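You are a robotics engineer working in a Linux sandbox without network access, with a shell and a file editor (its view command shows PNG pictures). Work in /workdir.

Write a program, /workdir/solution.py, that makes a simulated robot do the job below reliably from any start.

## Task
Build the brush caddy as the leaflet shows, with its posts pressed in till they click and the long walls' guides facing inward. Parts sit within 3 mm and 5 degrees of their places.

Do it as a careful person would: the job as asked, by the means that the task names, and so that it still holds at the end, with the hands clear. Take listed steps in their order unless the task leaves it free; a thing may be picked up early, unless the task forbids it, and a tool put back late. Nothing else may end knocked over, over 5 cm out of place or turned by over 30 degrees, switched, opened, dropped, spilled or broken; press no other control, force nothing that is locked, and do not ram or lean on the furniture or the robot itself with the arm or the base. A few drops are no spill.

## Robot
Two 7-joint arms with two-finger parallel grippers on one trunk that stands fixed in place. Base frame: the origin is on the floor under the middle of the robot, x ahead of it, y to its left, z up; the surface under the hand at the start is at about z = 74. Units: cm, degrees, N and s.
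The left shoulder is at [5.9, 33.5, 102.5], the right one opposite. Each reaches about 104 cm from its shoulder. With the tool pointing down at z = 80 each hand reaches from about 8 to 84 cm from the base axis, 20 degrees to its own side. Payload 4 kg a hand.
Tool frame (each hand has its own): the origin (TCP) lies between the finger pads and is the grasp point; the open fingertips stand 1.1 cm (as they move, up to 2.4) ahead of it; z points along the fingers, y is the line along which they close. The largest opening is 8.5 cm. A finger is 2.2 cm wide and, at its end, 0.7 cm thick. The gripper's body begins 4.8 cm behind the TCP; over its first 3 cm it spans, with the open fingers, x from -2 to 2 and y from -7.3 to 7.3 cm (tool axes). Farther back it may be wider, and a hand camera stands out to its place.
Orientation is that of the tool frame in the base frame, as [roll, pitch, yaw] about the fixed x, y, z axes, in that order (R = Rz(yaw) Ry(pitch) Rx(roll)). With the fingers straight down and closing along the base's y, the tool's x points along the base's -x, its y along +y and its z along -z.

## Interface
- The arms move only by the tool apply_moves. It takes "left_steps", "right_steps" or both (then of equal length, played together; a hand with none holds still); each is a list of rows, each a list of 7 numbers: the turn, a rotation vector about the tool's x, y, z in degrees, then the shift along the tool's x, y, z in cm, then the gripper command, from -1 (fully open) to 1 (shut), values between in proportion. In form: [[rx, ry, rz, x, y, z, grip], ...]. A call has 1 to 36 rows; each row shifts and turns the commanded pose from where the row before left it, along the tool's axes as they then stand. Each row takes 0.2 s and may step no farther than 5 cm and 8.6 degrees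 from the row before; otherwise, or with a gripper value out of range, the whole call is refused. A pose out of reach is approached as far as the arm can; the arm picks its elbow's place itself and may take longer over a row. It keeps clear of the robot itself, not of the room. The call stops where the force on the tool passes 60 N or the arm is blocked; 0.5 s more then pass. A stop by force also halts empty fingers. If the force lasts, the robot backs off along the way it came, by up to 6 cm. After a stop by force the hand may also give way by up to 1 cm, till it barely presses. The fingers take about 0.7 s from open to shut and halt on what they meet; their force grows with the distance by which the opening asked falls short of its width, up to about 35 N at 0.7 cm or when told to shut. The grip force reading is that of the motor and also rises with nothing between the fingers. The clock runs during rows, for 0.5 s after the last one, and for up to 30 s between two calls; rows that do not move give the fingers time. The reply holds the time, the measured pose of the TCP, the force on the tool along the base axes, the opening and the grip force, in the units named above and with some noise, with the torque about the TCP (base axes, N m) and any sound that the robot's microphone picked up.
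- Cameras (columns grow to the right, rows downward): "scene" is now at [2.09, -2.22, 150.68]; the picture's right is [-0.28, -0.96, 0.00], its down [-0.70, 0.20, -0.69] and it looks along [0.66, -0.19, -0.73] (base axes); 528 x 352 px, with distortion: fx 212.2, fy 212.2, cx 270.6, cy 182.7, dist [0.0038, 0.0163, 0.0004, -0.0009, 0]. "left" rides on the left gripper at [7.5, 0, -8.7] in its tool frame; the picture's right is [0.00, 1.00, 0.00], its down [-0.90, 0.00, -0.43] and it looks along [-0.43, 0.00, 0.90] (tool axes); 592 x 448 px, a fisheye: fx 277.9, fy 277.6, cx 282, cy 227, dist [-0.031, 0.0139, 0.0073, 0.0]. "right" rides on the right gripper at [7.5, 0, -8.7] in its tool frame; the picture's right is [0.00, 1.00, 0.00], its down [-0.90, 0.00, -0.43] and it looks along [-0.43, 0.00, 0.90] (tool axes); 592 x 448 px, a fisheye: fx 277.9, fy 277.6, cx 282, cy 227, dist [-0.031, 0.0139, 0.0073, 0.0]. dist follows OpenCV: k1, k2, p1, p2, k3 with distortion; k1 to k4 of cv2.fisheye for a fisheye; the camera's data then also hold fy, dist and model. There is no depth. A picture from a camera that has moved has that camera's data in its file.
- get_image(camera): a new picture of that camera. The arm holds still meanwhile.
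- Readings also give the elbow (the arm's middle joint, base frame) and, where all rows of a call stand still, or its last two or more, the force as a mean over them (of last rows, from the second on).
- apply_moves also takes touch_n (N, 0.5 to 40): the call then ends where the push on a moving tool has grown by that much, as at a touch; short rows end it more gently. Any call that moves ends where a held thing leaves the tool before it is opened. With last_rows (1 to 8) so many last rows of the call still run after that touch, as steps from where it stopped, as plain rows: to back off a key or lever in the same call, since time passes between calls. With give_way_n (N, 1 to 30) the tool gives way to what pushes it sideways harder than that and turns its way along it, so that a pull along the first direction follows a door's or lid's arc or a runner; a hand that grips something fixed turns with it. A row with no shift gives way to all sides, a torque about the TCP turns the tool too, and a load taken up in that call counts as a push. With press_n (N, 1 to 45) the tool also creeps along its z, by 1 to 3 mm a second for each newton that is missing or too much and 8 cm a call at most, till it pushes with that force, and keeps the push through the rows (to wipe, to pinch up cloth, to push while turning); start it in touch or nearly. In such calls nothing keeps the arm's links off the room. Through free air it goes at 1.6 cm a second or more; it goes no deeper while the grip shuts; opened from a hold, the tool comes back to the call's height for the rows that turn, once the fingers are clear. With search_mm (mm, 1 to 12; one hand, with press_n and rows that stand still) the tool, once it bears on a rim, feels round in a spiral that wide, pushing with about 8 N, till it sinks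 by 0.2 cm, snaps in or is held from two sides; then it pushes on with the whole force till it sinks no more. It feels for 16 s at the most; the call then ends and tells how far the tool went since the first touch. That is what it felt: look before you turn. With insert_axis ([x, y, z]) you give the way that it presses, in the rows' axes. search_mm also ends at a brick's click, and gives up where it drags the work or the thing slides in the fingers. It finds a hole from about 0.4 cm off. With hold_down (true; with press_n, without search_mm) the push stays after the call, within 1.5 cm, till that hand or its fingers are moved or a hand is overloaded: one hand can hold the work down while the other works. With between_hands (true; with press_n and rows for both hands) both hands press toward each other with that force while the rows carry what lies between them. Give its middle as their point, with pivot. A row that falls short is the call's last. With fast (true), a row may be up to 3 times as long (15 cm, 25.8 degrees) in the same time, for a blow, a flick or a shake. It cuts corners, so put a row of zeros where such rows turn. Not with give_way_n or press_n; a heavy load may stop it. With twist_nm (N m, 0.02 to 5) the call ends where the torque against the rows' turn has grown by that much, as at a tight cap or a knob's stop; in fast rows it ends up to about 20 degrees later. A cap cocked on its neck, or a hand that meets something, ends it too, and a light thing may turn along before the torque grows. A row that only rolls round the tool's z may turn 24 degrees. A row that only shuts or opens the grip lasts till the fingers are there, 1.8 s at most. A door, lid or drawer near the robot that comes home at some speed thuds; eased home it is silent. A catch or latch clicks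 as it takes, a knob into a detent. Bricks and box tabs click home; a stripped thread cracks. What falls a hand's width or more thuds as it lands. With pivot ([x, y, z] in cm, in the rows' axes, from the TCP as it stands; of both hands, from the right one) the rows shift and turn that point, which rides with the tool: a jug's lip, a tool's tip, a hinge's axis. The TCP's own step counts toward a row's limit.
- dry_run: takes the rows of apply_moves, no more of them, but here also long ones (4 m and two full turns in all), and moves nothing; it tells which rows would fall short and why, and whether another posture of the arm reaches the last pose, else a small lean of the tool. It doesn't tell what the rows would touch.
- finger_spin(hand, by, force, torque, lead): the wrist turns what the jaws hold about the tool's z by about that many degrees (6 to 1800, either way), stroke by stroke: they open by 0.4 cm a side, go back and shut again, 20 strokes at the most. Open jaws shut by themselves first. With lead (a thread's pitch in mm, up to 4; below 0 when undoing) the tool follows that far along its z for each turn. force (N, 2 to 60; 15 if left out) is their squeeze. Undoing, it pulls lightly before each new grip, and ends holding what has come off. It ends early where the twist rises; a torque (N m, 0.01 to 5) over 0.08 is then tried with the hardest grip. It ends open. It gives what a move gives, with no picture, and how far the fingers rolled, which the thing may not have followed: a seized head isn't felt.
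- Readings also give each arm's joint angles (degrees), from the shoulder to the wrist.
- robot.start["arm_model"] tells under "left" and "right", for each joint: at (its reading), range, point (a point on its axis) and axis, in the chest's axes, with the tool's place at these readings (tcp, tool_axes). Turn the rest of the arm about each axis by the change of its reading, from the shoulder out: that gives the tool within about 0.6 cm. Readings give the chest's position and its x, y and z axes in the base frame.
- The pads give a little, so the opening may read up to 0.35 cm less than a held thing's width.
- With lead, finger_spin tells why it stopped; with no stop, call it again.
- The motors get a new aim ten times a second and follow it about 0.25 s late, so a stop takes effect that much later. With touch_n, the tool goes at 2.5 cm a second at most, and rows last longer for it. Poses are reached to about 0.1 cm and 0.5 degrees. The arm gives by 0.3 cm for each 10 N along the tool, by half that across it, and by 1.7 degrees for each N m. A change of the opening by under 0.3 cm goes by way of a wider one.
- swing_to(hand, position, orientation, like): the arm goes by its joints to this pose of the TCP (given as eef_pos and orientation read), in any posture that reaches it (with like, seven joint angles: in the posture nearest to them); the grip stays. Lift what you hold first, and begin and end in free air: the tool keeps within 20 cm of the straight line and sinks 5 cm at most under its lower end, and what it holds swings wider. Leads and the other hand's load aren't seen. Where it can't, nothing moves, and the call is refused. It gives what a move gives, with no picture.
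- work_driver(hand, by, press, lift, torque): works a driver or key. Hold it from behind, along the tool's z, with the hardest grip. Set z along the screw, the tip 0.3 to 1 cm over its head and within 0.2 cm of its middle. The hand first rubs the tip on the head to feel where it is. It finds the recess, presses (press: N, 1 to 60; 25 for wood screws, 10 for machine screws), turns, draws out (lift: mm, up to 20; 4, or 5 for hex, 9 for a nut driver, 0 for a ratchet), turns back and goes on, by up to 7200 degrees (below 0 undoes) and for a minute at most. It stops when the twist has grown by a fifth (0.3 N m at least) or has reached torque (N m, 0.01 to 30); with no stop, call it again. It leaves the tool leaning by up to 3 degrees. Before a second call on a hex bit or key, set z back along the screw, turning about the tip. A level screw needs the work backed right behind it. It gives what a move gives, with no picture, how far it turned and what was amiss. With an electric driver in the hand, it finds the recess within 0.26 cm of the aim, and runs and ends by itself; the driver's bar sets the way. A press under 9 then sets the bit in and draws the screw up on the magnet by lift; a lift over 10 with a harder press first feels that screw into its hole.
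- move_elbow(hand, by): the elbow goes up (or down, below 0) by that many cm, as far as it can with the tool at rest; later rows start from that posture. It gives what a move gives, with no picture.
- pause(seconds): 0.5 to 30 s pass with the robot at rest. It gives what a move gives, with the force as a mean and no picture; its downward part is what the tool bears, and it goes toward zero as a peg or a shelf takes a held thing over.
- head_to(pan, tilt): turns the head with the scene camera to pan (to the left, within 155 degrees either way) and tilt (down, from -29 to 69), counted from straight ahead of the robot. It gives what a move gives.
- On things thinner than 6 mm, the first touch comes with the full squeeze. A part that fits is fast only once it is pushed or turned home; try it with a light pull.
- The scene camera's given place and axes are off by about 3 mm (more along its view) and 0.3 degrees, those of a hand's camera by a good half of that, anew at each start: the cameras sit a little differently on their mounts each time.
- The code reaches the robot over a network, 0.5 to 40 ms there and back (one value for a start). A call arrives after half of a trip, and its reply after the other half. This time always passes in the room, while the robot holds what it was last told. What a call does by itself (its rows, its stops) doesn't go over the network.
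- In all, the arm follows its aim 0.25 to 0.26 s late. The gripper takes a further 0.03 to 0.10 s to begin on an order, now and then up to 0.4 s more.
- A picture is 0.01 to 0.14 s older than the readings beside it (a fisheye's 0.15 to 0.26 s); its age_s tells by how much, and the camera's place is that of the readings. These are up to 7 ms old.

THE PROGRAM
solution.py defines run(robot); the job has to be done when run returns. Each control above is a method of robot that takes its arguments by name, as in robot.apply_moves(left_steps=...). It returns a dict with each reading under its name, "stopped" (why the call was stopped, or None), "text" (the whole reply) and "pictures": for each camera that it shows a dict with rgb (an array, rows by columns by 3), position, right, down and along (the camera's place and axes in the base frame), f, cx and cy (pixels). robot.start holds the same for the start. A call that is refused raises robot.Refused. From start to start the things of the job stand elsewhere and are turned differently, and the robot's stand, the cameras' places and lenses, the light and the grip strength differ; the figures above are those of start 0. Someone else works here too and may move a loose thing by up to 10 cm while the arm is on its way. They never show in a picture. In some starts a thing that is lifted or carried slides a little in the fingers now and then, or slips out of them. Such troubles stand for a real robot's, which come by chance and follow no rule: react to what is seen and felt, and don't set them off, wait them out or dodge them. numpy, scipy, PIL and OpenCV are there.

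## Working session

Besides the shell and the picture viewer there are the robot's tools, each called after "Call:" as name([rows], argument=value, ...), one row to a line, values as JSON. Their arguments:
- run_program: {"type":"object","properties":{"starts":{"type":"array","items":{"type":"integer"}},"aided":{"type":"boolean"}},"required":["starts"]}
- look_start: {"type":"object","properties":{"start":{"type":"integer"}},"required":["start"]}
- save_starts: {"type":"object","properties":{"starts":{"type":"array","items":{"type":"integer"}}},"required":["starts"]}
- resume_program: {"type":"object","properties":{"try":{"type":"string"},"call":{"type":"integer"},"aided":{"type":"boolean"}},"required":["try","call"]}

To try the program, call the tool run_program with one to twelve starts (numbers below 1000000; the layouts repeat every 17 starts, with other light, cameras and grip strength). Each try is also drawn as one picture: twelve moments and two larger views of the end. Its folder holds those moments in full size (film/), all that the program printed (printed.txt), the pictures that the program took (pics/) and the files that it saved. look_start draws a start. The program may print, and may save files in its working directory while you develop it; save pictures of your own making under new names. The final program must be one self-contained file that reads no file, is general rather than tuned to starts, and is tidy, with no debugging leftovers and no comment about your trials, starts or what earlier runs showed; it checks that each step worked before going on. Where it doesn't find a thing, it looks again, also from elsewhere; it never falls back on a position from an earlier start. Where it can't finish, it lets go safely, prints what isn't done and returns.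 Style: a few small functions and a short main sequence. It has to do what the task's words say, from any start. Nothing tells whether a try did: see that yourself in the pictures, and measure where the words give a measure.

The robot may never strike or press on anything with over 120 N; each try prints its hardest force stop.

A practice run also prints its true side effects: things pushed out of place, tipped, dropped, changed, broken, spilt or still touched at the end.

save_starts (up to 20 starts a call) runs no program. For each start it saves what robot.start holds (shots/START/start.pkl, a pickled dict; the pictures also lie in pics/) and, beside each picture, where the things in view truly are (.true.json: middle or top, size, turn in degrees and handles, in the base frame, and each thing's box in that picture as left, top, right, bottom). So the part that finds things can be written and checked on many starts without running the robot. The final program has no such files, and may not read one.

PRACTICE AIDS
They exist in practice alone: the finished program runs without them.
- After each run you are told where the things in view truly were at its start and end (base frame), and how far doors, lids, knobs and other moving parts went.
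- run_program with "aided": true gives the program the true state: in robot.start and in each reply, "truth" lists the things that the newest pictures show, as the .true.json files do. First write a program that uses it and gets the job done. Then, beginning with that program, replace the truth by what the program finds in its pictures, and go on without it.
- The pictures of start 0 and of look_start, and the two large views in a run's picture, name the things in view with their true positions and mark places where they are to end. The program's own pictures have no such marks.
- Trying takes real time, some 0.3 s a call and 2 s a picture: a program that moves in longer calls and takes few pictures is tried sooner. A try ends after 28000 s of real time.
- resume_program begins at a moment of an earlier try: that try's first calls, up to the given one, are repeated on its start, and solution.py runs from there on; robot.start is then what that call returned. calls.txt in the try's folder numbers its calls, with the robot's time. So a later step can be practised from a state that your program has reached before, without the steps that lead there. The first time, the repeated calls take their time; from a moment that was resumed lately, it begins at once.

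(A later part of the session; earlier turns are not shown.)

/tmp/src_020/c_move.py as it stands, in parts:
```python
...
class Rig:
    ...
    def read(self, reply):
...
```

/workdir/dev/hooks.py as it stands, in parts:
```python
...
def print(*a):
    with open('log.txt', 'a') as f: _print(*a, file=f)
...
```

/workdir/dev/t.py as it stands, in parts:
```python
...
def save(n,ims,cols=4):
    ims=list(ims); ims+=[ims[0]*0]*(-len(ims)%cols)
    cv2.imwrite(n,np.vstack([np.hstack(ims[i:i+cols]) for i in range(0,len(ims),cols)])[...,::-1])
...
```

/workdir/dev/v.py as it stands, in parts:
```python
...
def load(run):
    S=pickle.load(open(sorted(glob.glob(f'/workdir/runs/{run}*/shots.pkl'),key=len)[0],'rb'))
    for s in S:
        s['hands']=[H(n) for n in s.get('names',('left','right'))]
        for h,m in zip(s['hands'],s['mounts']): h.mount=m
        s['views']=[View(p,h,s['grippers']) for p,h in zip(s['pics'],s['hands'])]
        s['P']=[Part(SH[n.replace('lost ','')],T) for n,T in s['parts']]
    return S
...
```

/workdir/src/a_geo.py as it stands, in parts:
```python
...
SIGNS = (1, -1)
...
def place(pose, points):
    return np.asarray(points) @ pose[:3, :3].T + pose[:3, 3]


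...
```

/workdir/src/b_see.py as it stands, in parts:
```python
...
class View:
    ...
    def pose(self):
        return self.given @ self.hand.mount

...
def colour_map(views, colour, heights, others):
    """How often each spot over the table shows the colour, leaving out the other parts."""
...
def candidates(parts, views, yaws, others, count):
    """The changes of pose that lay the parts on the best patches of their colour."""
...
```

```bash
cd /workdir && cat src/d_job.py
```

```text
# ---------------------------------------------------------------- choosing grips and viewpoints

CLEAR = 87.3  # a height above all the parts
GAP = 1.7  # how much wider than a part the fingers open
TILTS = (0, 12, -12, 24, -24, 34, -34)
PANELS = (LONG_WALL, END_WALL, DIVIDER)

# Where and how deep a part is gripped, how it may be turned in its slot, and how high it enters.
Handling = namedtuple("Handling", "spots yaws width depth turns entry")
HANDLING = {
    GRATE: Handling([(x, 0, 0) for x in (0, -2, 2, -4, 4)], (0, 180), 4.9, 1.2, (0, 180), 1.0),
    POST: Handling([(0, 0, 9)], (0, 90, 180, 270), 2.0, 3.6, (0, 90, 180, 270), 1.0),
    LONG_WALL: Handling([(0, 0.25, 8.6)], (0, 180), 0.9, 3.4, (0,), 9.0),
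    END_WALL: Handling([(0, 0, 8.6)], (0, 180), 0.4, 3.4, (0, 180), 9.0),
    DIVIDER: Handling([(0, 0, 7.7)], (0, 180), 0.4, 3.4, (0, 180), 7.8),
    RIM: Handling([(2 * sx, 4.1 * sy, 0) for sx, sy in product(SIGNS, SIGNS)], (0, 180), 2.0, 1.3, (0, 180), 1.0)}

# Where a fallen part can be pinched: the spot, the axis along which the fingers close, the width.
PINCHES = {
    GRATE: [((4 * s, 0, -0.9), 1, 4.9) for s in SIGNS] + [((4, 1.8 * s, -0.9), 2, 1.8) for s in SIGNS],
    POST: [((0, 0, 2.5), axis, 2.0) for axis in (0, 1)],
    LONG_WALL: [((0, 0.45, 2.6), 0, 1.1)] + [((5.5 * s, 0, 3), 1, 0.4) for s in SIGNS],
    END_WALL: [((0, 0, 2), 0, 6.6)] + [((2 * s, 0, 2), 1, 0.4) for s in SIGNS],
    DIVIDER: [((0, 0, 1.7), 0, 7.2)] + [((2.3 * s, 0, 1.7), 1, 0.4) for s in SIGNS],
    RIM: [(spot, 2, 0.8) for s in SIGNS for spot in ((0, 4.1 * s, -0.4), (7.5 * s, 0, -0.4))]}

# The tool's pose relative to the part, and its way back in its own axes.
Grip = namedtuple("Grip", "pose back width effort")


def grips(shape):
    """The ways to hold a part from above, for setting it in."""
    how = HANDLING[shape]
    rolls = (0, 10, -10, 20, -20) if shape is GRATE else (0,)
    for spot, roll, yaw, tilt in product(how.spots, rolls, how.yaws, TILTS):
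        centre = raised(frame(spot), abs(tilt) / 60 - how.depth / 2 - max(abs(roll) - 10, 0) / 12)
        pose = tool((0, 0, 0), yaw, tilt) @ frame((0, 0, how.depth / 2 - fingertip(how.width)))
        yield Grip(centre @ frame(roll=roll) @ pose, pose[2, :3], how.width,
                   (tilt / 15) ** 2 + (roll / 8) ** 2 + abs(spot[0]) / 2)


def pinches(part):
    """The ways to pinch a fallen part from above, leaving its top free for the other hand."""
    up = part.pose[2, :3]
    for (spot, axis, width), sign, tilt in product(PINCHES[part.shape], SIGNS, TILTS):
        if abs(up[axis]) < 0.75:
            y, pose = sign * np.eye(3)[axis], frame(spot)
            x = unit(np.cross(up, y))
            pose[:3, :3] = np.transpose([x, y, np.cross(x, y)])
            pose = pose @ frame(pitch=tilt) @ frame((0, 0, 0.8 - fingertip(width)))
            yield Grip(pose, np.array([0, 0, -1]), width, (tilt / 10) ** 2 + 20 * up[axis] ** 2 + x[2] - up @ spot)


def aloft(shape, pose):
    """The pose straight above this one at which the part clears all others."""
    return raised(pose, CLEAR - Part(shape, pose).corners[:, 2].min())


def obstacles(scene, part):
    return np.vstack([place(other.pose, other.shape.edges[:, :3]) for other in scene if other is not part])


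def clash(pose, grip, points):
    """Near 0 if the gripper comes to this pose well clear of the points, 10 and more if it meets them."""
    points = place(inv(pose), points[norm(points - pose[:3, 3], axis=1) < 20])
    boxes = hand_boxes(min(grip.width + GAP, WIDE_OPEN))
    depth = max(depth_in(boxes, points - by * grip.back).max(initial=-9) for by in (0, 2, 4))
    return 30 * max(depth + 0.6, 0) ** 2


def taking(hand, part, grip, points):
    """How hard it is for the hand to take the part with this grip."""
    pose, above = part.pose @ grip.pose, aloft(part.shape, part.pose) @ grip.pose
    missed = sum(near(pose, other, 1.5, 6) for other in part.missed)
    return grip.effort + hand.strain(pose) + hand.strain(above) / 2 + clash(pose, grip, points) + 15 * missed


def setting(hand, shape, grip, goal, points):
    """How hard it is to set a part in with this grip, and the turn in its slot that makes it easiest."""
    def cost(pose):
        above = aloft(shape, pose) @ grip.pose
        return hand.strain(pose @ grip.pose) + hand.strain(above) + clash(pose @ grip.pose, grip, points)

    return min((cost(goal @ frame(yaw=turn)), turn) for turn in HANDLING[shape].turns)


def choose_grip(options, part, goal, points):
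    """Of the options (cost, hand, grip), the hand and grip that suit the goal best, and the turn there."""
    best, choice = np.inf, None
    for cost, hand, grip in sorted(options, key=lambda option: option[0]):
        if cost < best:
            more, turn = setting(hand, part.shape, grip, goal, points)
            if cost + more < best:
                best, choice = cost + more, (hand, grip, frame(yaw=turn))
    return choice


def meeting(giver, taker, grip):
    """The pose of the giver's load at which the other hand can best take it with this grip."""
    def cost(hand, pose):
        wrist = place(pose, (0, 0, -WRIST_TO_TCP))
        return hand.strain(pose) + (max(118 - wrist[2], 0) / 8) ** 2 + (max(18 - hand.side * wrist[1], 0) / 6) ** 2

    turns = Rotation.from_quat(np.random.default_rng(0).normal(size=(3000, 4))).as_rotvec(degrees=True)
    poses = [from_step(np.r_[52, 0, 99, turn]) @ frame(-giver.load.shape.centre) for turn in turns]
    return min(poses, key=lambda pose: cost(giver, giver.bringing(pose)) + cost(taker, pose @ grip.pose))


def crowding(pose, other_pose):
    """Near 0 while the two grippers keep well apart, 10 and more when they come close."""
    boxes = hand_boxes(WIDE_OPEN)
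    return max(depth_in(boxes, place(inv(pose) @ other_pose, lattice(boxes, 3))).max() + 6, 0) ** 2


def viewpoint(hand, spot, other_poses):
    """A pose from which this hand sees the spot from the side, clear of the other hand."""
    options = [(aimed((*spot[:2], CLEAR), yaw * hand.side, 35, distance), distance / 5 + abs(yaw - 280) / 30)
               for yaw, distance in product((255, 270, 285, 300), (34, 38, 43, 49, 56))]
    return min(options, key=lambda option: option[1] + hand.strain(option[0])
               + sum(crowding(option[0], pose) for pose in other_poses))[0]


def showing(hand, hover):
    """The pose near hover that turns a held panel's face to the other hand."""
    corners, twist = place(inv(hand.pose), hand.load.corners), hand.posture(hover)[3]
    poses = [hover @ frame(yaw=turn) for turn in (0, 25, -25, 50, -50, 75, -75)]
    poses = [raised(pose, CLEAR - place(pose, corners)[:, 2].min()) for pose in poses]
    return min(poses, key=lambda pose: hand.strain(pose) + 6 * max(0.85 - abs(pose[1, 1]), 0)
               + ((hand.posture(pose)[3] - twist) / 85) ** 2)


def parked(hand, spot):
    """A pose at the hand's own side, well away from the other hand at the spot."""
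    y = hand.side * np.clip(hand.side * spot[1] + 35, 25, 65)
    return tool((45, y, 108), 285 * hand.side, 20)


# ---------------------------------------------------------------- finding the parts

BASE_TOP = 75.55
SURVEY = [((45, 22, 105), 15), ((62, 28, 103), 25), ((56, 42, 103), 25), ((38, 30, 106), 25)]

# How far a first guess may be off, along and about three axes.
ON_TABLE = (0.5, 0.5, 0.002, 0.002, 0.002, 2)
LEANING = (0.7, 0.5, 0.6, 4, 5, 4)
FALLEN = (0.8, 0.8, 0.8, 6, 6, 6)
IN_HAND = (0.3, 0.05, 0.4, 1, 2.5, 0.3)
IN_PLACE = (0.15, 0.15, 0.3, 1, 1, 1)


class Bench:
    """What stands on the table: the caddy as far as it is built, and the loose parts in their groups."""

    def __init__(self, base):
        self.base, self.caddy = base, [base]
        self.groups = [[Part(RIM, frame((0, 0, 77.4)))],
                       [Part(POST, frame((0, 6 * i, 75.6))) for i in range(4)],
                       [Part(LONG_WALL, frame((x, 0, 74.6), 90)) for x in (0, 5.5)]
                       + [Part(END_WALL, frame((-5.95, 5.8 * s, 74.6), 90)) for s in SIGNS],
                       [Part(DIVIDER, frame((0, 0, 74.6)))],
                       [Part(GRATE, frame((0, 0, 76.6)))]]

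    def scene(self):
        """All the parts whose place is known."""
        return [part for parts in [self.caddy] + self.groups for part in parts if part.found]

    def single_out(self, shape):
        """The nearest loose part of this shape, which from now on is a group of its own."""
        part = min((part for parts in self.groups for part in parts if part.shape is shape),
                   key=lambda part: norm(part.pose[:2, 3]))
        self.groups = [[other for other in parts if other is not part] for parts in self.groups if parts != [part]]
        self.groups.append([part])
        return part

    def add_to_caddy(self, part, slot):
        self.groups.remove([part])
        self.caddy.append(part)
        part.pose = self.base.pose @ slot


def locate(parts, views, scene):
    """Measures parts that stand about where they were; returns whether they do."""
    level = inv(parts[0].pose) @ frame(middle(parts))
    return fit_best(parts, views, [np.eye(4)], ON_TABLE, scene, level)


def search(parts, views, scene, least=SURE):
    """Looks all over the table for parts that stand together; returns whether they were found."""
    others, turn = set(scene) - set(parts), 90 if len({part.shape for part in parts}) == 1 else 180
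    changes = candidates(parts, views, np.arange(-turn, turn, 3), others, 3)
    if parts[0].shape is not GRATE:
        return fit_best(parts, views, changes, ON_TABLE, others, least=least)
    flat = frame((*parts[0].pose[:2, 3], 76.6), heading(parts[0].pose))
    changes = [change @ flat @ frame((x, 0, 0), roll=roll) @ inv(parts[0].pose)
               for change, x, roll in product(changes, (-0.6, 0.6), (-17, 0, 17))]
    return fit_best(parts, views, changes, LEANING, others)


def search_fallen(part, views, scene, least=SURE):
    """Looks all over the table for a part, however it lies; returns whether it was found."""
    last, centre, others = part.pose, frame(part.shape.centre * (0, 0, 1)), set(scene) - {part}
    guesses = [last, *poses_in(colour_volume(views, part.shape.colour, others), part.shape)]
    trial = Part(part.shape, np.eye(4))
    if not fit_best([trial], views, guesses, FALLEN, others, centre, 0.35):
        return False

    def tumble(pose):
        """Parts fall on their foot and topple, which tells ends apart that look alike."""
        return norm(pose[:3, 3] - (*last[:2, 3], TABLE)) + norm(to_step(inv(last) @ pose)[3:]) / 20

    flips = [trial.pose @ centre @ frame((0, 0, 0), *angles) @ inv(centre) for angles in [(0, 0, 0), *180 * np.eye(3)]]
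    if part.shape is LONG_WALL:
        shown = [guides_shown(pose, views, others) for pose in flips]
        flips = [min((pose for pose, own in zip(flips, shown) if own >= max(shown) / 2), key=tumble)]
    changes = [pose @ inv(last) for pose in sorted(flips, key=tumble)]
    return fit_best([part], views, changes, np.divide(FALLEN, 2), others, centre, least)


def survey(rig, stops):
    views = []
    for (x, y, z), yaw in stops:
        rig.travel({hand: tool((x, y * hand.side, z), yaw * hand.side, 5) for hand in rig.hands})
        views += rig.look()
    return views


def look_round(rig, spot):
    """Pictures of the spot from all the sides that the nearer hand reaches."""
    spot = np.clip(spot, (35, -55, 78), (72, 55, 78))
    hand, views = rig.hands[int(spot[1] < 0)], []
    for pose in sorted((aimed(spot, yaw, 8, 30) for yaw in range(0, 360, 60)), key=lambda pose: hand.posture(pose)[3]):
        if hand.strain(pose) < 8:
            rig.travel({hand: pose, rig.other(hand): parked(rig.other(hand), spot)})
            views += rig.look(hand)
    return views


def find_base(rig):
    """Finds the base and, on it, sets both cameras right. Returns it with the pictures taken."""
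    for stops in (SURVEY[:2], SURVEY, SURVEY):
        base, views = Part(BASE, frame((0, 0, BASE_TOP))), survey(rig, stops)
        if not search([base], views, (), 0.3):
            continue
        x, y = base.pose[:2, 3]
        rig.travel({hand: tool((x - 2, y + 17 * hand.side, 94), 170 * hand.side) for hand in rig.hands})
        views += rig.look()
        rig.travel({hand: aimed((x, y, 88), 285 * hand.side, 35, 35) for hand in rig.hands})
        views += rig.look()
        fit([base], views, ON_TABLE, calibrate=rig.hands)
        if min(agreement([base], pair) for pair in (views[:2], views[-4:-2], views[-2:])) > 0.45:
            return base, views
        for hand in rig.hands:
            hand.mount = np.eye(4)
    raise Trouble("the base was not found")


def take_stock(rig, bench, views):
    """Finds the caddy and each group of loose parts in the views, where they were or elsewhere."""
    held = [[hand.load] for hand in rig.hands]
    missing = [parts for parts in [bench.caddy] + bench.groups if parts not in held]
    for find in (locate, search):
        for parts in missing:
            found = find(parts, views, bench.scene())
            for part in parts:
                part.found = found
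        missing = [parts for parts in missing if not parts[0].found]


def look_again(rig, bench, part):
    """Looks over the whole table, and closely at the part unless it is held. Returns the pictures."""
    views = survey(rig, SURVEY)
    take_stock(rig, bench, views)
    if not rig.holder():
        if not part.found:
            search_fallen(part, views, bench.scene(), 0.4)
        views += look_round(rig, part.pose[:3, 3])
        part.found = search_fallen(part, views, bench.scene()) or part.found
    for missing in (bench.base, part):
        if not missing.found:
            raise Trouble(f"the {missing.shape.name} was not found")
    return views


def measure_load(hand, views, scene):
    """Finds how the part sits in the fingers, where it may have slid or rolled."""
    part, slides = hand.load, [frame((0, 0, -by)) for by in (0, -0.7, 1, 2, 3)]
    if part.shape is GRATE:
        slides += [hand.pose @ frame(roll=roll) @ inv(hand.pose) for roll in (-20, -10, 10, 20)]
    return any(fit_best([part], views, slides, np.multiply(IN_HAND, wider), scene, inv(part.pose) @ hand.pose, least)
               for wider, least in ((1, SURE), (4, SURE), (1, 0.4)))


# ---------------------------------------------------------------- the job

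STEPS = ([(GRATE, frame((0, 0, 0.8)))]
         + [(POST, frame(corner)) for corner in CORNERS]
         + [(LONG_WALL, frame((0, -3.9 * s, 0), 90 - 90 * s)) for s in SIGNS]
         + [(END_WALL, frame((7.4 * s, 0, 0), 90)) for s in SIGNS]
         + [(DIVIDER, frame((0, 0, 0.8), 90)), (RIM, frame((0, 0, 9.8)))])
OFFSETS = [(0, 0), (0, 0)] + [0.15 * AROUND[3 * i % 8] for i in range(8)]


def grasp(rig, hand, part, grip):
    """Closes the fingers on the part, which then rides with this hand alone."""
    goal, hand.grip = part.pose @ grip.pose, grip
    up = goal[:3, :3] @ grip.back
    rig.move({hand: raised(goal, 5.5, up)}, step=3)
    rig.creep(hand, goal, up)
    rig.fingers(hand, 0)
    if not hand.holds():
        part.missed.append(goal)
        let_go(rig, hand)
        raise Trouble(f"the {part.shape.name} was not gripped")
    part.pose = hand.pose @ frame(place(inv(hand.pose), goal[:3, 3]) * (1, 0, 1)) @ inv(grip.pose)
    hand.load, rig.other(hand).load = part, None


def let_go(rig, hand):
    """Opens the fingers and draws them back, clear of all parts."""
    hand.load = None
    rig.fingers(hand, min(hand.grip.width + GAP, WIDE_OPEN))
    rig.move({hand: hand.pose @ frame(4.6 * hand.grip.back)}, step=1.5)
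    hand.opening = WIDE_OPEN
    rig.move({hand: hand.pose @ frame(8 * hand.grip.back)}, step=3)


def pick_up(rig, bench, part, slot):
    """Lifts the part: ready for its slot if it is upright enough, else in a pinch."""
    points, goal, fallen = obstacles(bench.scene(), part), bench.base.pose @ slot, part.pose[2, 2] < 0.57
    options = [(taking(hand, part, grip, points) + max(-hand.side * (part.pose - goal)[1, 3], 0) / 5, hand, grip)
               for hand, grip in product(rig.hands, pinches(part) if fallen else grips(part.shape))]
    if fallen:
        (_, hand, grip), turn = min(options, key=lambda option: option[0]), None
    else:
        hand, grip, turn = choose_grip(options, part, goal, points)
    hand.opening, hand.slot = min(grip.width + GAP, WIDE_OPEN), None if fallen else slot @ turn
    rig.travel({hand: aloft(part.shape, part.pose) @ grip.pose,
                rig.other(hand): parked(rig.other(hand), part.pose[:3, 3])})
    if not locate([part], rig.look(hand), bench.scene()):
        raise Trouble(f"the {part.shape.name} is not where it was")
    grasp(rig, hand, part, grip)
    rig.move({hand: raised(hand.pose, 2.5)}, step=1)
    rig.move({hand: hand.bringing(raised(aloft(part.shape, part.pose), 6 * fallen))}, step=3)


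def hand_over(rig, bench, giver, slot):
    """Passes a pinched part to the other hand, which takes it ready for its slot."""
    part, taker = giver.load, rig.other(giver)
    gripper = place(giver.pose, lattice(hand_boxes(giver.width + GAP), 5))
    options = [(grip.effort + clash(part.pose @ grip.pose, grip, gripper), taker, grip) for grip in grips(part.shape)]
    _, grip, turn = choose_grip(options, part, bench.base.pose @ slot, obstacles(bench.scene(), part))
    pose = meeting(giver, taker, grip)
    taker.opening, taker.slot = grip.width + GAP, slot @ turn
    rig.travel({giver: giver.bringing(pose), taker: pose @ grip.pose @ frame(14 * grip.back)})
    measure_load(giver, rig.look(), bench.scene())
    grasp(rig, taker, part, grip)
    let_go(rig, giver)


def take_aim(rig, bench, hand):
    """Holds the part over its slot while both cameras measure it and the caddy."""
    part, other, goal = hand.load, rig.other(hand), bench.base.pose @ hand.slot
    hover = hand.bringing(aloft(part.shape, goal))
    shown = showing(hand, hover) if part.shape in PANELS else hover
    rig.travel({hand: shown, other: viewpoint(other, goal[:3, 3], [shown, hover, hand.bringing(goal)])})
    views = rig.look()
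    measure_load(hand, views, bench.scene())
    if not locate(bench.caddy, views, bench.scene()):
        raise Trouble("the base is not where it was")
    rig.move({hand: hand.bringing(aloft(part.shape, bench.base.pose @ hand.slot))})


def lower(rig, hand, goal):
    """Lowers the load into its place, a post till it clicks; returns whether it went in."""
    part, entry = hand.load, HANDLING[hand.load.shape].entry
    rig.sounds = ""
    free = rig.creep(hand, hand.bringing(raised(goal, entry + 0.3)))
    free = free and rig.sink(hand, 1.1 if part.shape is POST else 1.4, SLOW)
    if free and entry > 2:
        rig.sink(hand, part.pose[2, 3] - goal[2, 3] + 0.4, 0.4)
    print("down", to_step(inv(goal) @ part.pose))
    inside = part.pose[2, 3] - goal[2, 3] < 0.7
    if part.shape is not POST:
        return inside or place(hand.pose, lattice(hand_boxes(hand.width), 2))[:, 2].min() < BASE_TOP + 0.2
    for force in (10, 25):
        if inside and (force < 20 or "snap" not in rig.sounds):
            rig.sink(hand, 1.3, SLOW, force)
    return "snap" in rig.sounds


def put_in(rig, bench, hand):
    """Sets the load into its slot, aiming afresh after each touch on the way."""
    for offset in OFFSETS:
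        take_aim(rig, bench, hand)
        height = hand.pose[2, 3]
        if lower(rig, hand, bench.base.pose @ hand.slot @ frame((*offset, 0))):
            return let_go(rig, hand)
        rig.move({hand: raised(hand.pose, height - hand.pose[2, 3])}, step=2)
    raise Trouble(f"the {hand.load.shape.name} does not go in")


def seated(rig, bench, part, slot, views):
    """Whether the part is home: a post by its click, any other part as the pictures show it."""
    if rig.holder() or part.shape is POST:
        return not rig.holder() and rig.sounds.rfind("snap") > rig.sounds.rfind("pop")
    locate(bench.caddy, views, bench.scene())
    seen = Part(part.shape, bench.base.pose @ slot)
    shown = fit_best([seen], views, [np.eye(4), frame((0, 0, 0.8))], IN_PLACE, set(bench.scene()) - {part})
    print("placed", shown, to_step(inv(bench.base.pose @ slot) @ seen.pose))
    return (shown and near(seen.pose, bench.base.pose @ slot, 0.35, 4)
            and norm(seen.corners.mean(0) - part.corners.mean(0)) < 2.5)


def attempt(rig, bench, part, slot, again):
    """One try at a part, from wherever it now is; returns whether it is home."""
    if again and seated(rig, bench, part, slot, look_again(rig, bench, part)):
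        return True
    if not rig.holder():
        pick_up(rig, bench, part, slot)
    if rig.holder().slot is None:
        hand_over(rig, bench, rig.holder(), slot)
    put_in(rig, bench, rig.holder())
    return seated(rig, bench, part, slot, [] if part.shape is POST else rig.look())


def put_back(rig, hand, pose):
    """Sets the load down where it was taken from."""
    with suppress(Trouble):
        rig.travel({hand: hand.bringing(aloft(hand.load.shape, pose))})
        rig.creep(hand, hand.bringing(pose))
    let_go(rig, hand)


def install(rig, bench, shape, slot):
    """Sets a part of this shape into the slot, looking again after whatever goes wrong."""
    part = bench.single_out(shape)
    origin, rig.sounds = part.pose, ""
    for count in range(6):
        try:
            if attempt(rig, bench, part, slot, count > 0 or not part.found):
                return bench.add_to_caddy(part, slot)
        except (Trouble, rig.robot.Refused) as trouble:
            print(f"Looking again, since {trouble}.")
    if rig.holder():
        put_back(rig, rig.holder(), origin)
    raise Trouble(f"the {shape.name} could not be set in")


def get_ready(rig):
    """Brings both arms into a working posture and finds all the parts."""
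    (x, y, z), yaw = SURVEY[0]
    for hand in rig.hands:
        rig.swing(hand, tool((x, y * hand.side, z), yaw * hand.side, 5))
    base, views = find_base(rig)
    bench = Bench(base)
    take_stock(rig, bench, views)
    return bench


def run(robot):
    rig, to_do = Rig(robot), list(STEPS)
    try:
        bench = get_ready(rig)
        while to_do:
            install(rig, bench, *to_do[0])
            del to_do[0]
        print("The caddy is built.")
    except Trouble as trouble:
        print(f"Stopped, since {trouble}. Not set in:", ", ".join(shape.name for shape, _ in to_do))
    rig.travel({hand: parked(hand, (0, 0)) for hand in rig.hands})
```

```bash
cd /workdir && cat dev/build.py; cat dev/v2.py; cat dev/sum.sh; cat dev/lg.sh; cat /tmp/f.py; cat /tmp/x.py; ls; ls runs 2>/dev/null | tail -20
```

```text
import sys,glob,base64
s=''.join(open(f).read() for f in sorted(glob.glob('/workdir/src/*.py')))
a=dict(x.split('=') for x in sys.argv[1:] if '=' in x)
if 'final' not in sys.argv:
    s+=open('/workdir/dev/hooks.py').read()
    s+=f"\n_CALL={a.get('call',0)}\n_STOP={a.get('stop',99)}\n_STATE={base64.b64encode(open(a['state'],'rb').read()) if 'state' in a else None!r}\n"
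    if 'extra' in a: s+=open(a['extra']).read()
compile(s,'solution.py','exec'); open('/workdir/solution.py','w').write(s); print(len(s.split('\n')),'lines')
exec(open('/workdir/dev/v.py').read())
exec(open('/workdir/src/c_move.py').read()+open('/workdir/src/d_job.py').read())
TN={'post':'corner post','long wall':'long wall panel','end wall':'end wall panel','divider':'dividing panel','drain grate':'drain grate','top rim':'top rim'}
#!/bin/bash
for r in /workdir/runs/$1*; do echo "== $(basename $r)"; grep -E "STEP|placed|down|Looking|pop|thud|built|Stopped|Error|DROP|SHIFT|FAILED" $r/log.txt | sed -E "s/ *#[0-9]+ .*heard: (\w+).*/[\1]/" | cut -c1-120 | sed -E 's/STEP ([0-9]+).*/|\1/; s/down \[ *([^ ]+) +([^ ]+) +([^ ]+).*/d\3/; s/placed (.)\w+ \[ *([^ ]+) +([^ ]+) +([^ ]+).*/\1\4/' | tr '\n' ' ' | sed 's/  */ /g'; echo; done
#!/bin/bash
# short log: no plain moves
grep -vE '^   look|^   #[0-9]+ t[0-9.]+ apply \[[0-9, ]+\] (\{.touch_n.: 6\})? ?[lr] \[[^]]*\] F\[[^]]*\] w[0-9.]+( r \[[^]]*\] F\[[^]]*\] w[0-9.]+)? *$' /workdir/runs/$1*/log.txt | sed -E "s/stopped in row ([0-9]+) \((left|right) hand\): the force on the tool changed by as ?m?u?c?h?/TOUCH \1/; s/\['heard[^]]*\]//; s/ +/ /g; s/\{'touch_n': 6\}//" | cut -c1-${2:-200}
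exec(open('/workdir/dev/v2.py').read())
import re
run=sys.argv[1]; S=load(run); L=open(glob.glob(f'/workdir/runs/{run}*/log.txt')[0]).read()
for m in re.finditer(r'since the (.*) slipped out.*?look (\d+)',L,re.S and 0 or re.M) if 0 else []: pass
lines=L.split('\n'); ims=[]
for i,l in enumerate(lines):
    if 'slipped out' in l:
        k=int(next(re.search(r'look (\d+)',x)[1] for x in lines[i:] if x.startswith('   look')))
        ref=next((x for x in lines[i:] if x.startswith('  near') and 'True' in x),'')
        P=S[k]['P']; name=re.search('since the (.*) slipped',l)[1]; part=max((p for p in P if p.shape.name==name),key=lambda p:p.pose[2,3])
        n=3 if run<'022' else 4
        views=[v for s in S[k:k+n] for v in s['views']]; t=time.time()
        a=search_fallen(part,views,P,.4); print(name,a,round(agreement([part],views,P),2),st(part.pose),round(time.time()-t),'\n     ',ref[ref.find('True'):],flush=True)
_DROPS={k:'r' for k in (0,2,5,6,8,10)}; _SHIFTS={1:'group',3:'base',7:'group',9:'base'}; _GO_ON=True
dev
pics
runs
shots
solution.py
src
start0
018_start12
018_start3
019_start20
019_start26
019_start28
019_start31
020_start19
020_start25
020_start27
020_start30
020_start32
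020_start33
020_start34
020_start35
021_start19
022_start4
023_start13
023_start16
023_start5
023_start7
```

```bash
cd /workdir && cat dev/hooks.py; cat dev/v.py; dev/sum.sh 023; ls runs/023_start13 | head -30
```

```text
# ======== dev hooks
import pickle, time, base64, traceback
np.set_printoptions(precision=2, suppress=True, linewidth=200)
_L = dict(n=0, shots=[], t=0, rig=None, truth=None)
_print = print
def print(*a):
    with open('log.txt', 'a') as f: _print(*a, file=f)
def _st(T): return np.r_[T[:3, 3], Rotation.from_matrix(T[:3, :3]).as_euler('xyz', degrees=True)]
class _Robot:
    def __init__(s, r): s.r = r; s.start = r.start; s.Refused = r.Refused
    def __getattr__(s, name):
        def call(**kw):
            _L['n'] += 1
            r = getattr(s.r, name)(**kw)
            _L['t'] = r.get('t', _L['t'])
            if r.get('truth'): _L['truth'] = r['truth']
            if name in ('apply_moves', 'swing_to'):
                hs = [h for h in ('left', 'right') if h + '_steps' in kw or kw.get('hand') == h]
                o = {k: v for k, v in kw.items() if not k.endswith('_steps') and k not in ('insert_axis', 'position', 'orientation', 'like')}
                ex = {k: v for k, v in r.items() if k not in ('text', 'pictures', 'truth', 't', 'stopped') and not k.startswith(('left', 'right', 'chest', 'head'))}
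                tx = [l for l in r['text'].split('\n') if l and not l.startswith(('left', 'right', 'chest', 'head', 't:', 'truth'))]
                print(f"   #{_L['n']} t{_L['t']}", name[:5], [len(kw.get(h + '_steps', [])) for h in hs], o or '', *[f"{h[0]} {r[h+'_eef_pos']} F{r[h+'_ft_force']} w{r[h+'_width']}" for h in hs], (r['stopped'] or '')[:70], {k:v for k,v in ex.items() if not k.startswith('stopped')} or '', [l[:160] for l in tx if not l.startswith('stopped')] or '')
            return r
        return call
_look = Rig.look
def _look2(self, *hs):
    v = _look(self, *hs)
    _L['shots'].append(dict(n=_L['n'], pics=[x.lens for x in v], grippers=v[0].grippers, mounts=[x.hand.mount for x in v], names=[x.hand.name for x in v], truth=_L['truth'],
                            parts=[(p.shape.name, p.pose) for p in _L.get('all', [])]))
    print(f"   look {len(_L['shots'])-1} (#{_L['n']})")
    return v
Rig.look = _look2
def _wrap(name, show):
    f = globals()[name]
    def g(*a, **k):
        t = time.process_time(); r = f(*a, **k); show(r, time.process_time() - t, *a, **k); return r
    globals()[name] = g
_wrap('search', lambda r, t, parts, *a, **k: print('  search', parts[0].shape.name, len(parts), r, _st(parts[0].pose), round(t, 1)))
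_wrap('search_fallen', lambda r, t, part, views, scene, *a: print('  near', part.shape.name, r, round(agreement([part], views, scene), 2), _st(part.pose), round(t, 1)))
_grasp = grasp
def grasp(rig, hand, part, grip):
    print('  grip', hand.name, _st(grip.pose @ DOWN), grip.width, np.array(hand.posture(part.pose @ grip.pose)))
    return _grasp(rig, hand, part, grip)
_fit = fit
def fit(parts, views, spread, scene=(), about=np.eye(4), calibrate=()):
    before = parts[0].pose
    _fit(parts, views, spread, scene, about, calibrate)
    if traceback.extract_stack()[-2].name != 'fit_best':
        print('  fit', parts[0].shape.name, len(parts), _st(parts[0].pose), 'moved', to_step(inv(before) @ parts[0].pose), np.array([agreement(parts, [v], scene) for v in views]))
_wrap('fit_best', lambda r, t, parts, views, changes, spread, scene=(), *a, **k: not traceback.extract_stack()[-3].name.startswith('search') and parts[0].pose[0, 3] > 20 and print('  best', parts[0].shape.name, len(changes), r, round(agreement(parts, views, scene), 2), _st(parts[0].pose), np.array([agreement(parts, [v], scene) for v in views[:2]]), round(t, 1)))
_DROPS = {}; _GO_ON = False
_pick_up = pick_up
def pick_up(rig, bench, part, slot):
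    _pick_up(rig, bench, part, slot)
    d = _DROPS.pop(_L['k'], None)
    if d is not None:
        hand = rig.holder()
        start, end = hand.course(hand.bringing(aloft(part.shape, bench.base.pose @ hand.slot)), True)
        way = end - start
        rows = hand.rows(start, end, 1 + int(max(norm(way[:3]) / 4, (norm(way[3:6]) + abs(way[6])) / 8.4)), True)
        if d == 'r': d = _L['rng'].uniform()
        k = int(d * len(rows)); rows = rows[:k + 5]
        for row in rows[k:]: row[6] = 1 - 2 * min(hand.grip.width + 1.5, 8.5) / 8.5
        print('DROP', k, len(rows))
        rig.send({hand: rows})
_SHIFTS = {}
def _shift(parts):
    r = _L['rng']; a = r.uniform(0, 6.3); d = r.uniform(1, 10); m = frame(middle(parts))
    shift_all(parts, frame((d * np.cos(a), d * np.sin(a), 0)) @ m @ frame(yaw=r.uniform(-25, 25)) @ inv(m)); print('SHIFT', parts[0].shape.name, round(d, 1))
_install = install
def install(rig, bench, shape, slot):
    k = _L['k'] = [i for i, s in enumerate(STEPS) if s[1] is slot][0]
    _L['all'] = [p for g in [bench.caddy] + bench.groups for p in g]
    if k >= _STOP: raise SystemExit
    print(f"STEP {k} {shape.name} after call {_L['n']}")
    pickle.dump(dict(n=_L['n'], k=k, caddy=[(p.shape.name, p.pose) for p in bench.caddy], groups=[[(p.shape.name, p.pose) for p in g] for g in bench.groups], hands=[(h.mount, h.opening) for h in rig.hands]), open(f'state{k}.pkl', 'wb'))
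    if _SHIFTS.get(k) == 'base': _shift(bench.caddy)
    if _SHIFTS.get(k) == 'group': _shift([g for g in bench.groups if any(p.shape is shape for p in g)][0])
    try: return _install(rig, bench, shape, slot)
    except Trouble as t:
        if not _GO_ON: raise
        print('FAILED', t); lost = bench.groups.pop()[0]; lost.shape = Shape('lost ' + lost.shape.name, lost.shape.colour, lost.shape.boxes)
        if lost.found: bench.groups.insert(0, [lost])
_run = run
def run(robot):
    robot = _Robot(robot); _L['rng'] = np.random.default_rng(int(100 * abs(robot.start['left_eef_pos'][0])))
    try:
        if _STATE:
            S = pickle.loads(base64.b64decode(_STATE)); rig = Rig(robot); _L['n'] = _CALL or S['n']
            shapes = {s.name: s for s in [BASE, *HANDLING]}
            caddy, *groups = ([Part(shapes[n], T) for n, T in g] for g in [S['caddy']] + S['groups'])
            bench = Bench(caddy[0]); bench.caddy, bench.groups = caddy, groups
            for p in caddy + sum(groups, []): p.found = True
            for h, (m, o) in zip(rig.hands, S['hands']): h.mount, h.opening = m, 8.5
            for shape, slot in STEPS[S['k']:]: install(rig, bench, shape, slot)
        else: _run(robot)
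    except SystemExit: pass
    except Exception: print(traceback.format_exc()); _print(traceback.format_exc()[-300:])
    finally: pickle.dump(_L['shots'], open('shots.pkl', 'wb'))
# usage: v.py run out cols size look:hand ...   (overlay of the model at that look)
exec(open('/workdir/dev/t.py').read())
SH={s.name:s for s in (BASE,GRATE,POST,LONG_WALL,END_WALL,DIVIDER,RIM)}
def load(run):
    S=pickle.load(open(sorted(glob.glob(f'/workdir/runs/{run}*/shots.pkl'),key=len)[0],'rb'))
    for s in S:
        s['hands']=[H(n) for n in s.get('names',('left','right'))]
        for h,m in zip(s['hands'],s['mounts']): h.mount=m
        s['views']=[View(p,h,s['grippers']) for p,h in zip(s['pics'],s['hands'])]
        s['P']=[Part(SH[n.replace('lost ','')],T) for n,T in s['parts']]
    return S
def raw(v,c=None,r=None,size=600):
    im=(255*(v.lens['rgb']/255.)**.7).astype(np.uint8)
    if c is not None:
        u=v.project(np.array(c,float)); h=int(r*v.lens['f']/norm(v.pose[:3,3]-c))
        k=size/(2*h); im=cv2.warpAffine(im,np.array([[k,0,size/2-k*u[0]],[0,k,size/2-k*u[1]]]),(size,size),flags=cv2.INTER_CUBIC)
    else: im=cv2.resize(im,(size,size*448//592),interpolation=cv2.INTER_CUBIC)
    return np.ascontiguousarray(im[::-1,::-1])
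def over(v,parts,c,r,size=600,scene=()):
    im=np.ascontiguousarray(raw(v,c,r,size)[::-1,::-1]); u=v.project(np.array(c,float)); h=int(r*v.lens['f']/norm(v.pose[:3,3]-c)); k=size/(2*h); off=np.arange(-3,3.1,.5)
    for p in parts:
        _,px,n=outline(v,p,{*scene,*parts})
        if not len(px): continue
        d,w=nearest_edges(edge_profiles(v,p,px,n,off),off)
        for q,dd,ww in zip(px,d,w): cv2.circle(im,tuple(np.int32((k*(q-u)+size/2)*16)),20,(0,255,0) if abs(dd)<.9 and ww>.5 else (255,0,0),-1,cv2.LINE_AA,4)
    return im[::-1,::-1]
== 023_start13
|0 DROP 8 13 [thud] Looking again, since the drain grate slipped out. F0. d0.38 T0.04 |1 SHIFT post 2.9 Looking again, since the post is not where it was. d0.2 |2 DROP 3 8 [thud] Looking again, since the post slipped out. d1.01 d0.25 |3 SHIFT base 2.7 Looking again, since the base is not where it was. Looking again, since the base was not found. Looking again, since the base was not found. Looking again, since the base was not found. Looking again, since the base was not found. Looking again, since the base was not found. FAILED the post could not be set in |4 Looking again, since the base is not where it was. Looking again, since the base was not found. Looking again, since the base was not found. Looking again, since the base was not found. Looking again, since the base was not found. Looking again, since the base was not found. FAILED the post could not be set in |5 DROP 0 5 [thud] Looking again, since the long wall slipped out. Looking again, since the base was not found. Looking again, since the base was not found. Looking again, since the base was not found. Looking again, since the base was not found. Looking again, since the base was not found. FAILED the long wall could not be set in |6 DROP 9 14 [thud] Looking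 again, since the long wall slipped out. Looking again, since the base was not found. Looking again, since the base was not found. Looking again, since the base was not found. Looking again, since the base was not found. Looking again, since the base was not found. FAILED the long wall could not be set in |7 SHIFT end wall 3.7 Looking again, since the end wall is not where it was. Looking again, since the base was not found. Looking again, since the base was not found. Looking again, since the base was not found. Looking again, since the base was not found. Looking again, since the base was not found. FAILED the end wall could not be set in |8 DROP 9 11 [thud] Looking again, since the end wall slipped out. Looking again, since the base was not found. Looking again, since the base was not found. Looking again, since the base was not found. Looking again, since the base was not found. Looking again, since the base was not found. FAILED the end wall could not be set in |9 SHIFT base 6.1 Looking again, since the base is not where it was. Looking again, since the base was not found. Looking again, since the base was not found. Looking again, since the base was not found. Looking again, since the base was not found. Looking again, since the base was not found. FAILED the divider could not be set in |10 DROP 2 7 Looking again, since the top rim slipped out. Looking again, since the base was not found. Looking again, since the base was not found. Looking again, since the base was not found. Looking again, since the base was not found. Looking again, since the base was not found. FAILED the top rim could not be set in The caddy is built. 
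== 023_start16
|0 DROP 2 7 [thud] Looking again, since the drain grate slipped out. Looking again, since the drain grate was not found. Looking again, since the drain grate was not found. Looking again, since the drain grate was not found. Looking again, since the drain grate was not found. Looking again, since the drain grate was not found. FAILED the drain grate could not be set in |1 SHIFT post 3.7 Looking again, since the post is not where it was. d0.11 |2 DROP 4 8 [thud] Looking again, since the post slipped out. Looking again, since the post was not found. Looking again, since the post was not found. Looking again, since the post was not found. Looking again, since the post was not found. Looking again, since the post was not found. FAILED the post could not be set in |3 SHIFT base 1.5 Looking again, since the base is not where it was. Looking again, since the post slipped out. [thud] Looking again, since the post slipped out. d0.39 |4 d1. d0.29 |5 DROP 13 18 [thud] Looking again, since the long wall slipped out. F0. Looking again, since the long wall was not gripped. F0. Looking again, since the long wall was not gripped. F0. Looking again, since the long wall was not gripped. F0. Looking again, since the long wall was not gripped. F0. Looking again, since the long wall was not gripped. FAILED the long wall could not be set in |6 DROP 6 10 [thud] Looking again, since the long wall slipped out. F0. Looking again, since the long wall was not gripped. F0. Looking again, since the long wall was not gripped. F0. Looking again, since the long wall was not gripped. F-0. Looking again, since the long wall was not gripped. F0. Looking again, since the long wall was not gripped. FAILED the long wall could not be set in |7 SHIFT end wall 2.7 Looking again, since the end wall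 is not where it was. F0. d2.28 d2.14 d2.14 d2.16 d2.15 d8.95 d2.16 d2.15 d2.13 d2.12 Looking again, since the end wall does not go in. d2.1 d2.13 d2.12 d2.14 d2.13 d2.11 d2.07 d8.98 d2.12 d2.18 Looking again, since the end wall does not go in. d2.09 d2.14 d8.88 d2.09 d2.09 d2.11 d2.09 d2.16 d2.1 d2.1 Looking again, since the end wall does not go in. d2.07 d2.58 d8.95 d2.12 d2.13 d8.89 d2.12 d9.89 d2.1 d8.96 Looking again, since the end wall does not go in. d2.13 d2.1 d2.14 d2.12 d2.15 d8.94 d2.16 d2.2 d2.1 Looking again, since the end wall slipped out. FAILED the end wall could not be set in |8 DROP 2 7 [thud] Looking again, since the end wall slipped out. F0. d9.02 d0.01 T0. |9 SHIFT base 1.9 d-0.45 F0. F0. Looking again, since the divider was not gripped. F0. Looking again, since the divider was not gripped. F0. Looking again, since the divider was not gripped. F0. d-0.28 T-0.73 T-0.71 d-0.33 T-0.75 FAILED the divider could not be set in |10 DROP 8 9 Looking again, since the top rim slipped out. F0. d0.06 T0.05 The caddy is built. 
== 023_start5
|0 DROP 3 8 [thud] Looking again, since the drain grate slipped out. F0. d0.49 T0.01 |1 SHIFT post 10.0 Looking again, since the post is not where it was. d0.3 |2 DROP 4 6 [thud] Looking again, since the post slipped out. d0.06 |3 SHIFT base 9.2 Looking again, since the base is not where it was. d0.28 |4 d0.19 |5 DROP 8 13 [thud] Looking again, since the long wall slipped out. F0. d0.09 T0.17 |6 DROP 0 5 [thud] Looking again, since the long wall slipped out. F0. Looking again, since the long wall was not gripped. F0. Looking again, since the long wall was not gripped. F-0. Looking again, since the long wall was not gripped. F0. Looking again, since the long wall was not gripped. F0. Looking again, since the long wall was not gripped.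 FAILED the long wall could not be set in |7 SHIFT end wall 3.6 Looking again, since the end wall is not where it was. F0. d0. T-0.06 |8 DROP 8 11 [thud] Looking again, since the end wall slipped out. F-0. Looking again, since the end wall was not gripped. F-0. d8.94 d-0.04 T-0.09 |9 SHIFT base 5.8 Looking again, since the base is not where it was. Looking again, since the base was not found. Looking again, since the base was not found. Looking again, since the base was not found. Looking again, since the base was not found. Looking again, since the base was not found. FAILED the divider could not be set in |10 DROP 0 5 Looking again, since the top rim slipped out. Looking again, since the base was not found. Looking again, since the base was not found. Looking again, since the base was not found. Looking again, since the base was not found. Looking again, since the base was not found. FAILED the top rim could not be set in The caddy is built. 
== 023_start7
|0 DROP 4 9 [thud] Looking again, since the drain grate slipped out. F0. d0.35 T0.05 |1 SHIFT post 5.8 d0.17 |2 Looking again, since the post is not where it was. DROP 6 7 [thud] Looking again, since the post slipped out. d0.25 |3 SHIFT base 9.9 Looking again, since the base is not where it was. d0.27 |4 d0.32 |5 DROP 2 7 [thud] Looking again, since the long wall slipped out. F0. Looking again, since the long wall is not where it was. F0. Looking again, since the long wall is not where it was. F0. Looking again, since the long wall is not where it was. F0. d0.2 T0.24 |6 DROP 5 10 [thud] Looking again, since the long wall slipped out. F0. d0.08 T0.1 |7 SHIFT end wall 1.5 d3.48 d3.41 d9.04 d3.43 d0.07 T0.07 |8 Looking again, since the end wall is not where it was. F0. DROP 0 5 [thud] Looking again, since the end wall slipped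 out. F0. d0.06 T0.13 |9 SHIFT base 5.1 Looking again, since the base is not where it was. Looking again, since the base was not found. Looking again, since the base was not found. Looking again, since the base was not found. Looking again, since the base was not found. Looking again, since the base was not found. FAILED the divider could not be set in |10 DROP 0 5 Looking again, since the top rim slipped out. Looking again, since the base was not found. Looking again, since the base was not found. Looking again, since the base was not found. Looking again, since the base was not found. Looking again, since the base was not found. FAILED the top rim could not be set in The caddy is built. 
calls.txt
film
film.png
log.txt
pics
printed.txt
shots.pkl
solution.py
state0.pkl
state1.pkl
state10.pkl
state2.pkl
state3.pkl
state4.pkl
state5.pkl
state6.pkl
state7.pkl
state8.pkl
state9.pkl
```

```bash
cd /workdir && cat dev/t.py | head -40; for r in 13:3 5:9 7:9; do s=${r%:*}; k=${r#*:}; echo == $s; awk "/^STEP $k /{f=1} f" runs/023_start$s/log.txt | grep -v '^   #' | head -24 | cut -c1-170; done
```

```text
import pickle,time,json,glob,sys,os
import numpy as np
np.set_printoptions(precision=2,suppress=True,linewidth=200)
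exec(open('/workdir/src/a_geo.py').read()+open('/workdir/src/b_see.py').read())
class H:
    def __init__(s,n): s.name=n; s.mount=np.eye(4)
def mkviews(S,hands):
    V={}
    for s in S:
        st=s['state']
        g=[(frame(st[h+'_eef_pos'],*st[h+'_orientation'][::-1]),hand_boxes(st[h+'_width'])) for h in hands]
        V[s['tag']+s['hand'][0]]=View(s['pic'],hands[s['hand']],g)
    return V
def draw(view,parts,scene=(),z=2,crop=True,size=None):
    im=cv2.resize((255*(view.lens['rgb']/255.)**.7).astype(np.uint8),None,fx=z,fy=z,interpolation=cv2.INTER_CUBIC); A=[]
    for p in parts:
        o={*scene,*parts}
        off=np.arange(-3,3.1,.5)
        _,px,n=outline(view,p,o)
        if not len(px): continue
        d,w=nearest_edges(edge_profiles(view,p,px,n,off),off); A.append(px)
        for u,dd,ww in zip(px,d,w):
            cv2.circle(im,tuple(np.int32(((u+.5)*z-.5)*16)),16,(0,255,0) if abs(dd)<.9 and ww>.5 else (255,0,0),-1,cv2.LINE_AA,4)
    if crop and A:
        A=np.vstack(A)*z; c=(A.min(0)+A.max(0))/2; h=np.ptp(A,axis=0).max()/2+15*z
        im=cv2.getRectSubPix(im,(int(2*h),int(2*h)),tuple(map(float,c)))
    if size: im=cv2.resize(im,(size,size) if crop else (size,size*448//592),interpolation=cv2.INTER_AREA)
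    return im[::-1,::-1]
def save(n,ims,cols=4):
    ims=list(ims); ims+=[ims[0]*0]*(-len(ims)%cols)
    cv2.imwrite(n,np.vstack([np.hstack(ims[i:i+cols]) for i in range(0,len(ims),cols)])[...,::-1])
def st(T): return np.r_[T[:3,3],Rotation.from_matrix(T[:3,:3]).as_euler('xyz',degrees=True)]
== 13
STEP 3 post after call 220
SHIFT base 2.7
   look 39 (#224)
  best post 1 True 0.81 [ 68.92 -28.29  75.6   -0.     0.     5.6 ] [0.81] 0.1
  grip right [-0.   -0.    7.83  0.   -0.   90.  ] 2.0 [ 64.34   4.73  67.56 -95.96]
   look 40 (#235)
  best post 5 True 0.6 [45.09 11.51 88.31  0.13  0.26  5.1 ] [0.59 0.52] 0.5
  best base 1 False 0.11 [52.83  8.09 75.55  0.    0.    4.96] [0.13 0.09] 0.4
Looking again, since the base is not where it was.
   look 41 (#240)
   look 42 (#244)
   look 43 (#248)
   look 44 (#252)
  best base 1 False 0.14 [52.83  8.09 75.55  0.    0.    4.96] [0.11 0.12] 1.7
  best top rim 1 True 0.72 [ 60.58 -26.13  77.4   -0.     0.   -84.24] [0.62 0.54] 0.6
  best post 1 True 0.59 [ 69.61 -34.24  75.6   -0.     0.     6.79] [0.56 0.  ] 0.3
  best long wall 1 True 0.95 [63.93 32.   74.6  -0.    0.   89.87] [0.88 0.81] 1.0
  best divider 1 True 0.84 [ 51.45  31.97  74.6    0.    -0.   -89.8 ] [0.77 0.  ] 0.2
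  search base 4 False [52.83  8.09 75.55  0.    0.    4.96] 12.5
Looking again, since the base was not found.
   look 45 (#256)
   look 46 (#260)
   look 47 (#264)
   look 48 (#268)
== 5
STEP 9 divider after call 825
SHIFT base 5.8
   look 162 (#828)
  best divider 1 True 0.76 [ 45.7   27.2   74.6    0.    -0.   -87.06] [0.76] 0.0
  grip left [-0.    0.    6.73  0.   -0.    0.  ] 0.4 [  41.46   -9.     36.52 -119.99]
   look 163 (#839)
  best divider 5 True 0.84 [50.91 -8.45 87.34 -0.21  0.04 16.65] [0.65 0.83] 0.4
  best base 1 False 0.09 [ 50.74  -8.45  75.57   0.     0.   -48.3 ] [0.09 0.09] 0.6
Looking again, since the base is not where it was.
   look 164 (#844)
   look 165 (#848)
   look 166 (#852)
   look 167 (#856)
  best base 1 False 0.1 [ 50.74  -8.45  75.57   0.     0.   -48.3 ] [0.09 0.11] 2.8
  best lost long wall 1 True 0.87 [ 55.89  32.02  76.88  90.14  -0.76 119.55] [0.72 0.75] 0.3
  best top rim 1 True 0.77 [ 56.62 -30.41  77.4   -0.     0.   -68.97] [0.55 0.71] 0.5
  search base 9 False [ 50.74  -8.45  75.57   0.     0.   -48.3 ] 9.7
Looking again, since the base was not found.
   look 168 (#860)
   look 169 (#864)
   look 170 (#868)
   look 171 (#872)
  best base 1 False 0.1 [ 50.74  -8.45  75.57   0.     0.   -48.3 ] [0.09 0.11] 2.6
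  best lost long wall 1 True 0.79 [ 55.89  32.06  76.88  90.14  -0.76 119.6 ] [0.63 0.71] 0.1
== 7
STEP 9 divider after call 771
SHIFT base 5.1
   look 147 (#775)
  best divider 1 True 0.77 [ 41.54  17.05  74.6   -0.     0.   -90.17] [0.77] 0.0
  grip left [  0.15  -0.     6.92   0.   -12.   180.  ] 0.4 [ 43.41 -32.89  46.82  34.52]
   look 148 (#786)
  best divider 5 True 0.9 [  55.37   -8.86   87.22   -0.     -0.04 -161.9 ] [0.81 0.83] 0.4
  best base 1 False 0.06 [ 55.38  -8.91  75.56  -0.     0.   -72.26] [0.08 0.03] 0.8
Looking again, since the base is not where it was.
   look 149 (#791)
   look 150 (#795)
   look 151 (#799)
   look 152 (#803)
  best base 1 False 0.09 [ 55.38  -8.91  75.56  -0.     0.   -72.26] [0.1  0.09] 3.3
  best top rim 1 True 0.76 [ 50.83 -39.65  77.4   -0.     0.   -88.79] [0.   0.65] 0.5
  search base 10 False [ 55.38  -8.91  75.56  -0.     0.   -72.26] 12.1
Looking again, since the base was not found.
   look 153 (#807)
   look 154 (#811)
   look 155 (#815)
   look 156 (#819)
  best base 1 False 0.09 [ 55.38  -8.91  75.56  -0.     0.   -72.26] [0.1  0.11] 2.9
  best top rim 1 True 0.76 [ 50.84 -39.65  77.4   -0.     0.   -88.83] [0.   0.65] 0.5
  search base 10 False [ 55.38  -8.91  75.56  -0.     0.   -72.26] 11.7
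```

```bash
cd /workdir && cat > /tmp/k.py <<'E'
exec(open('/workdir/dev/v2.py').read())
ims=[]
for run,k,k0 in (('023_start13',41,38),('023_start5',164,161),('023_start7',149,146)):
    S=load(run); V=[v for s in S[k:k+4] for v in s['views']]
    P=S[k]['P']; true=S[k0]['P'][0].pose
    b=P[0]; caddy=[p for p in P if norm(p.pose[:2,3]-b.pose[:2,3])<9.5 and p.pose[2,3]<80]
    print(run,[p.shape.name for p in caddy],st(true))
    others=[p for p in P if p not in caddy]
    col,seen=colour_map(V,'dark',[75.55],others)
    ch=candidates(caddy,V,np.arange(-180,180,3),others,3)
    for c in ch: print(st(c@b.pose))
    im=np.repeat(np.uint8(255*col)[...,None],3,2); 
    for q in place(true,[(9*a,5.5*c,0) for a in SIGNS for c in SIGNS]): cv2.circle(im,(int((q[0]-26)/.3),int((q[1]+70)/.3)),2,(255,0,0),-1)
    ims.append(cv2.resize(im,None,fx=2,fy=2))
save('/tmp/o.png',ims,3)
E
python3 /tmp/k.py
```

```text
Shell command timed out.
Tool interaction exceeded 880.0 seconds.
```

View /tmp/o.png

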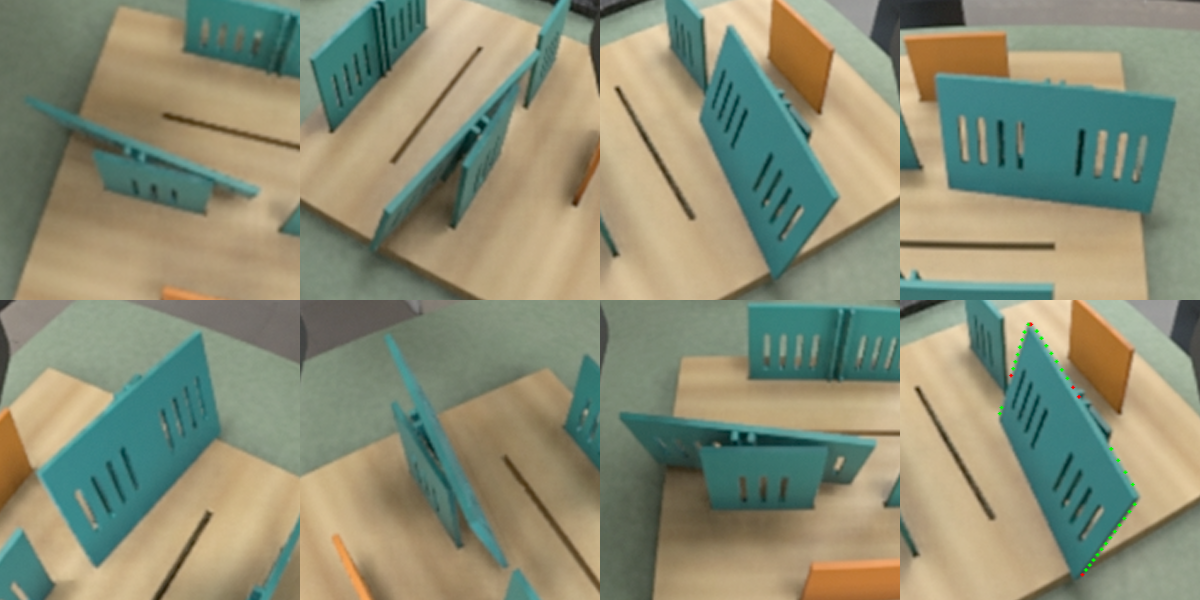

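```bash

```

```text
(no output)
```

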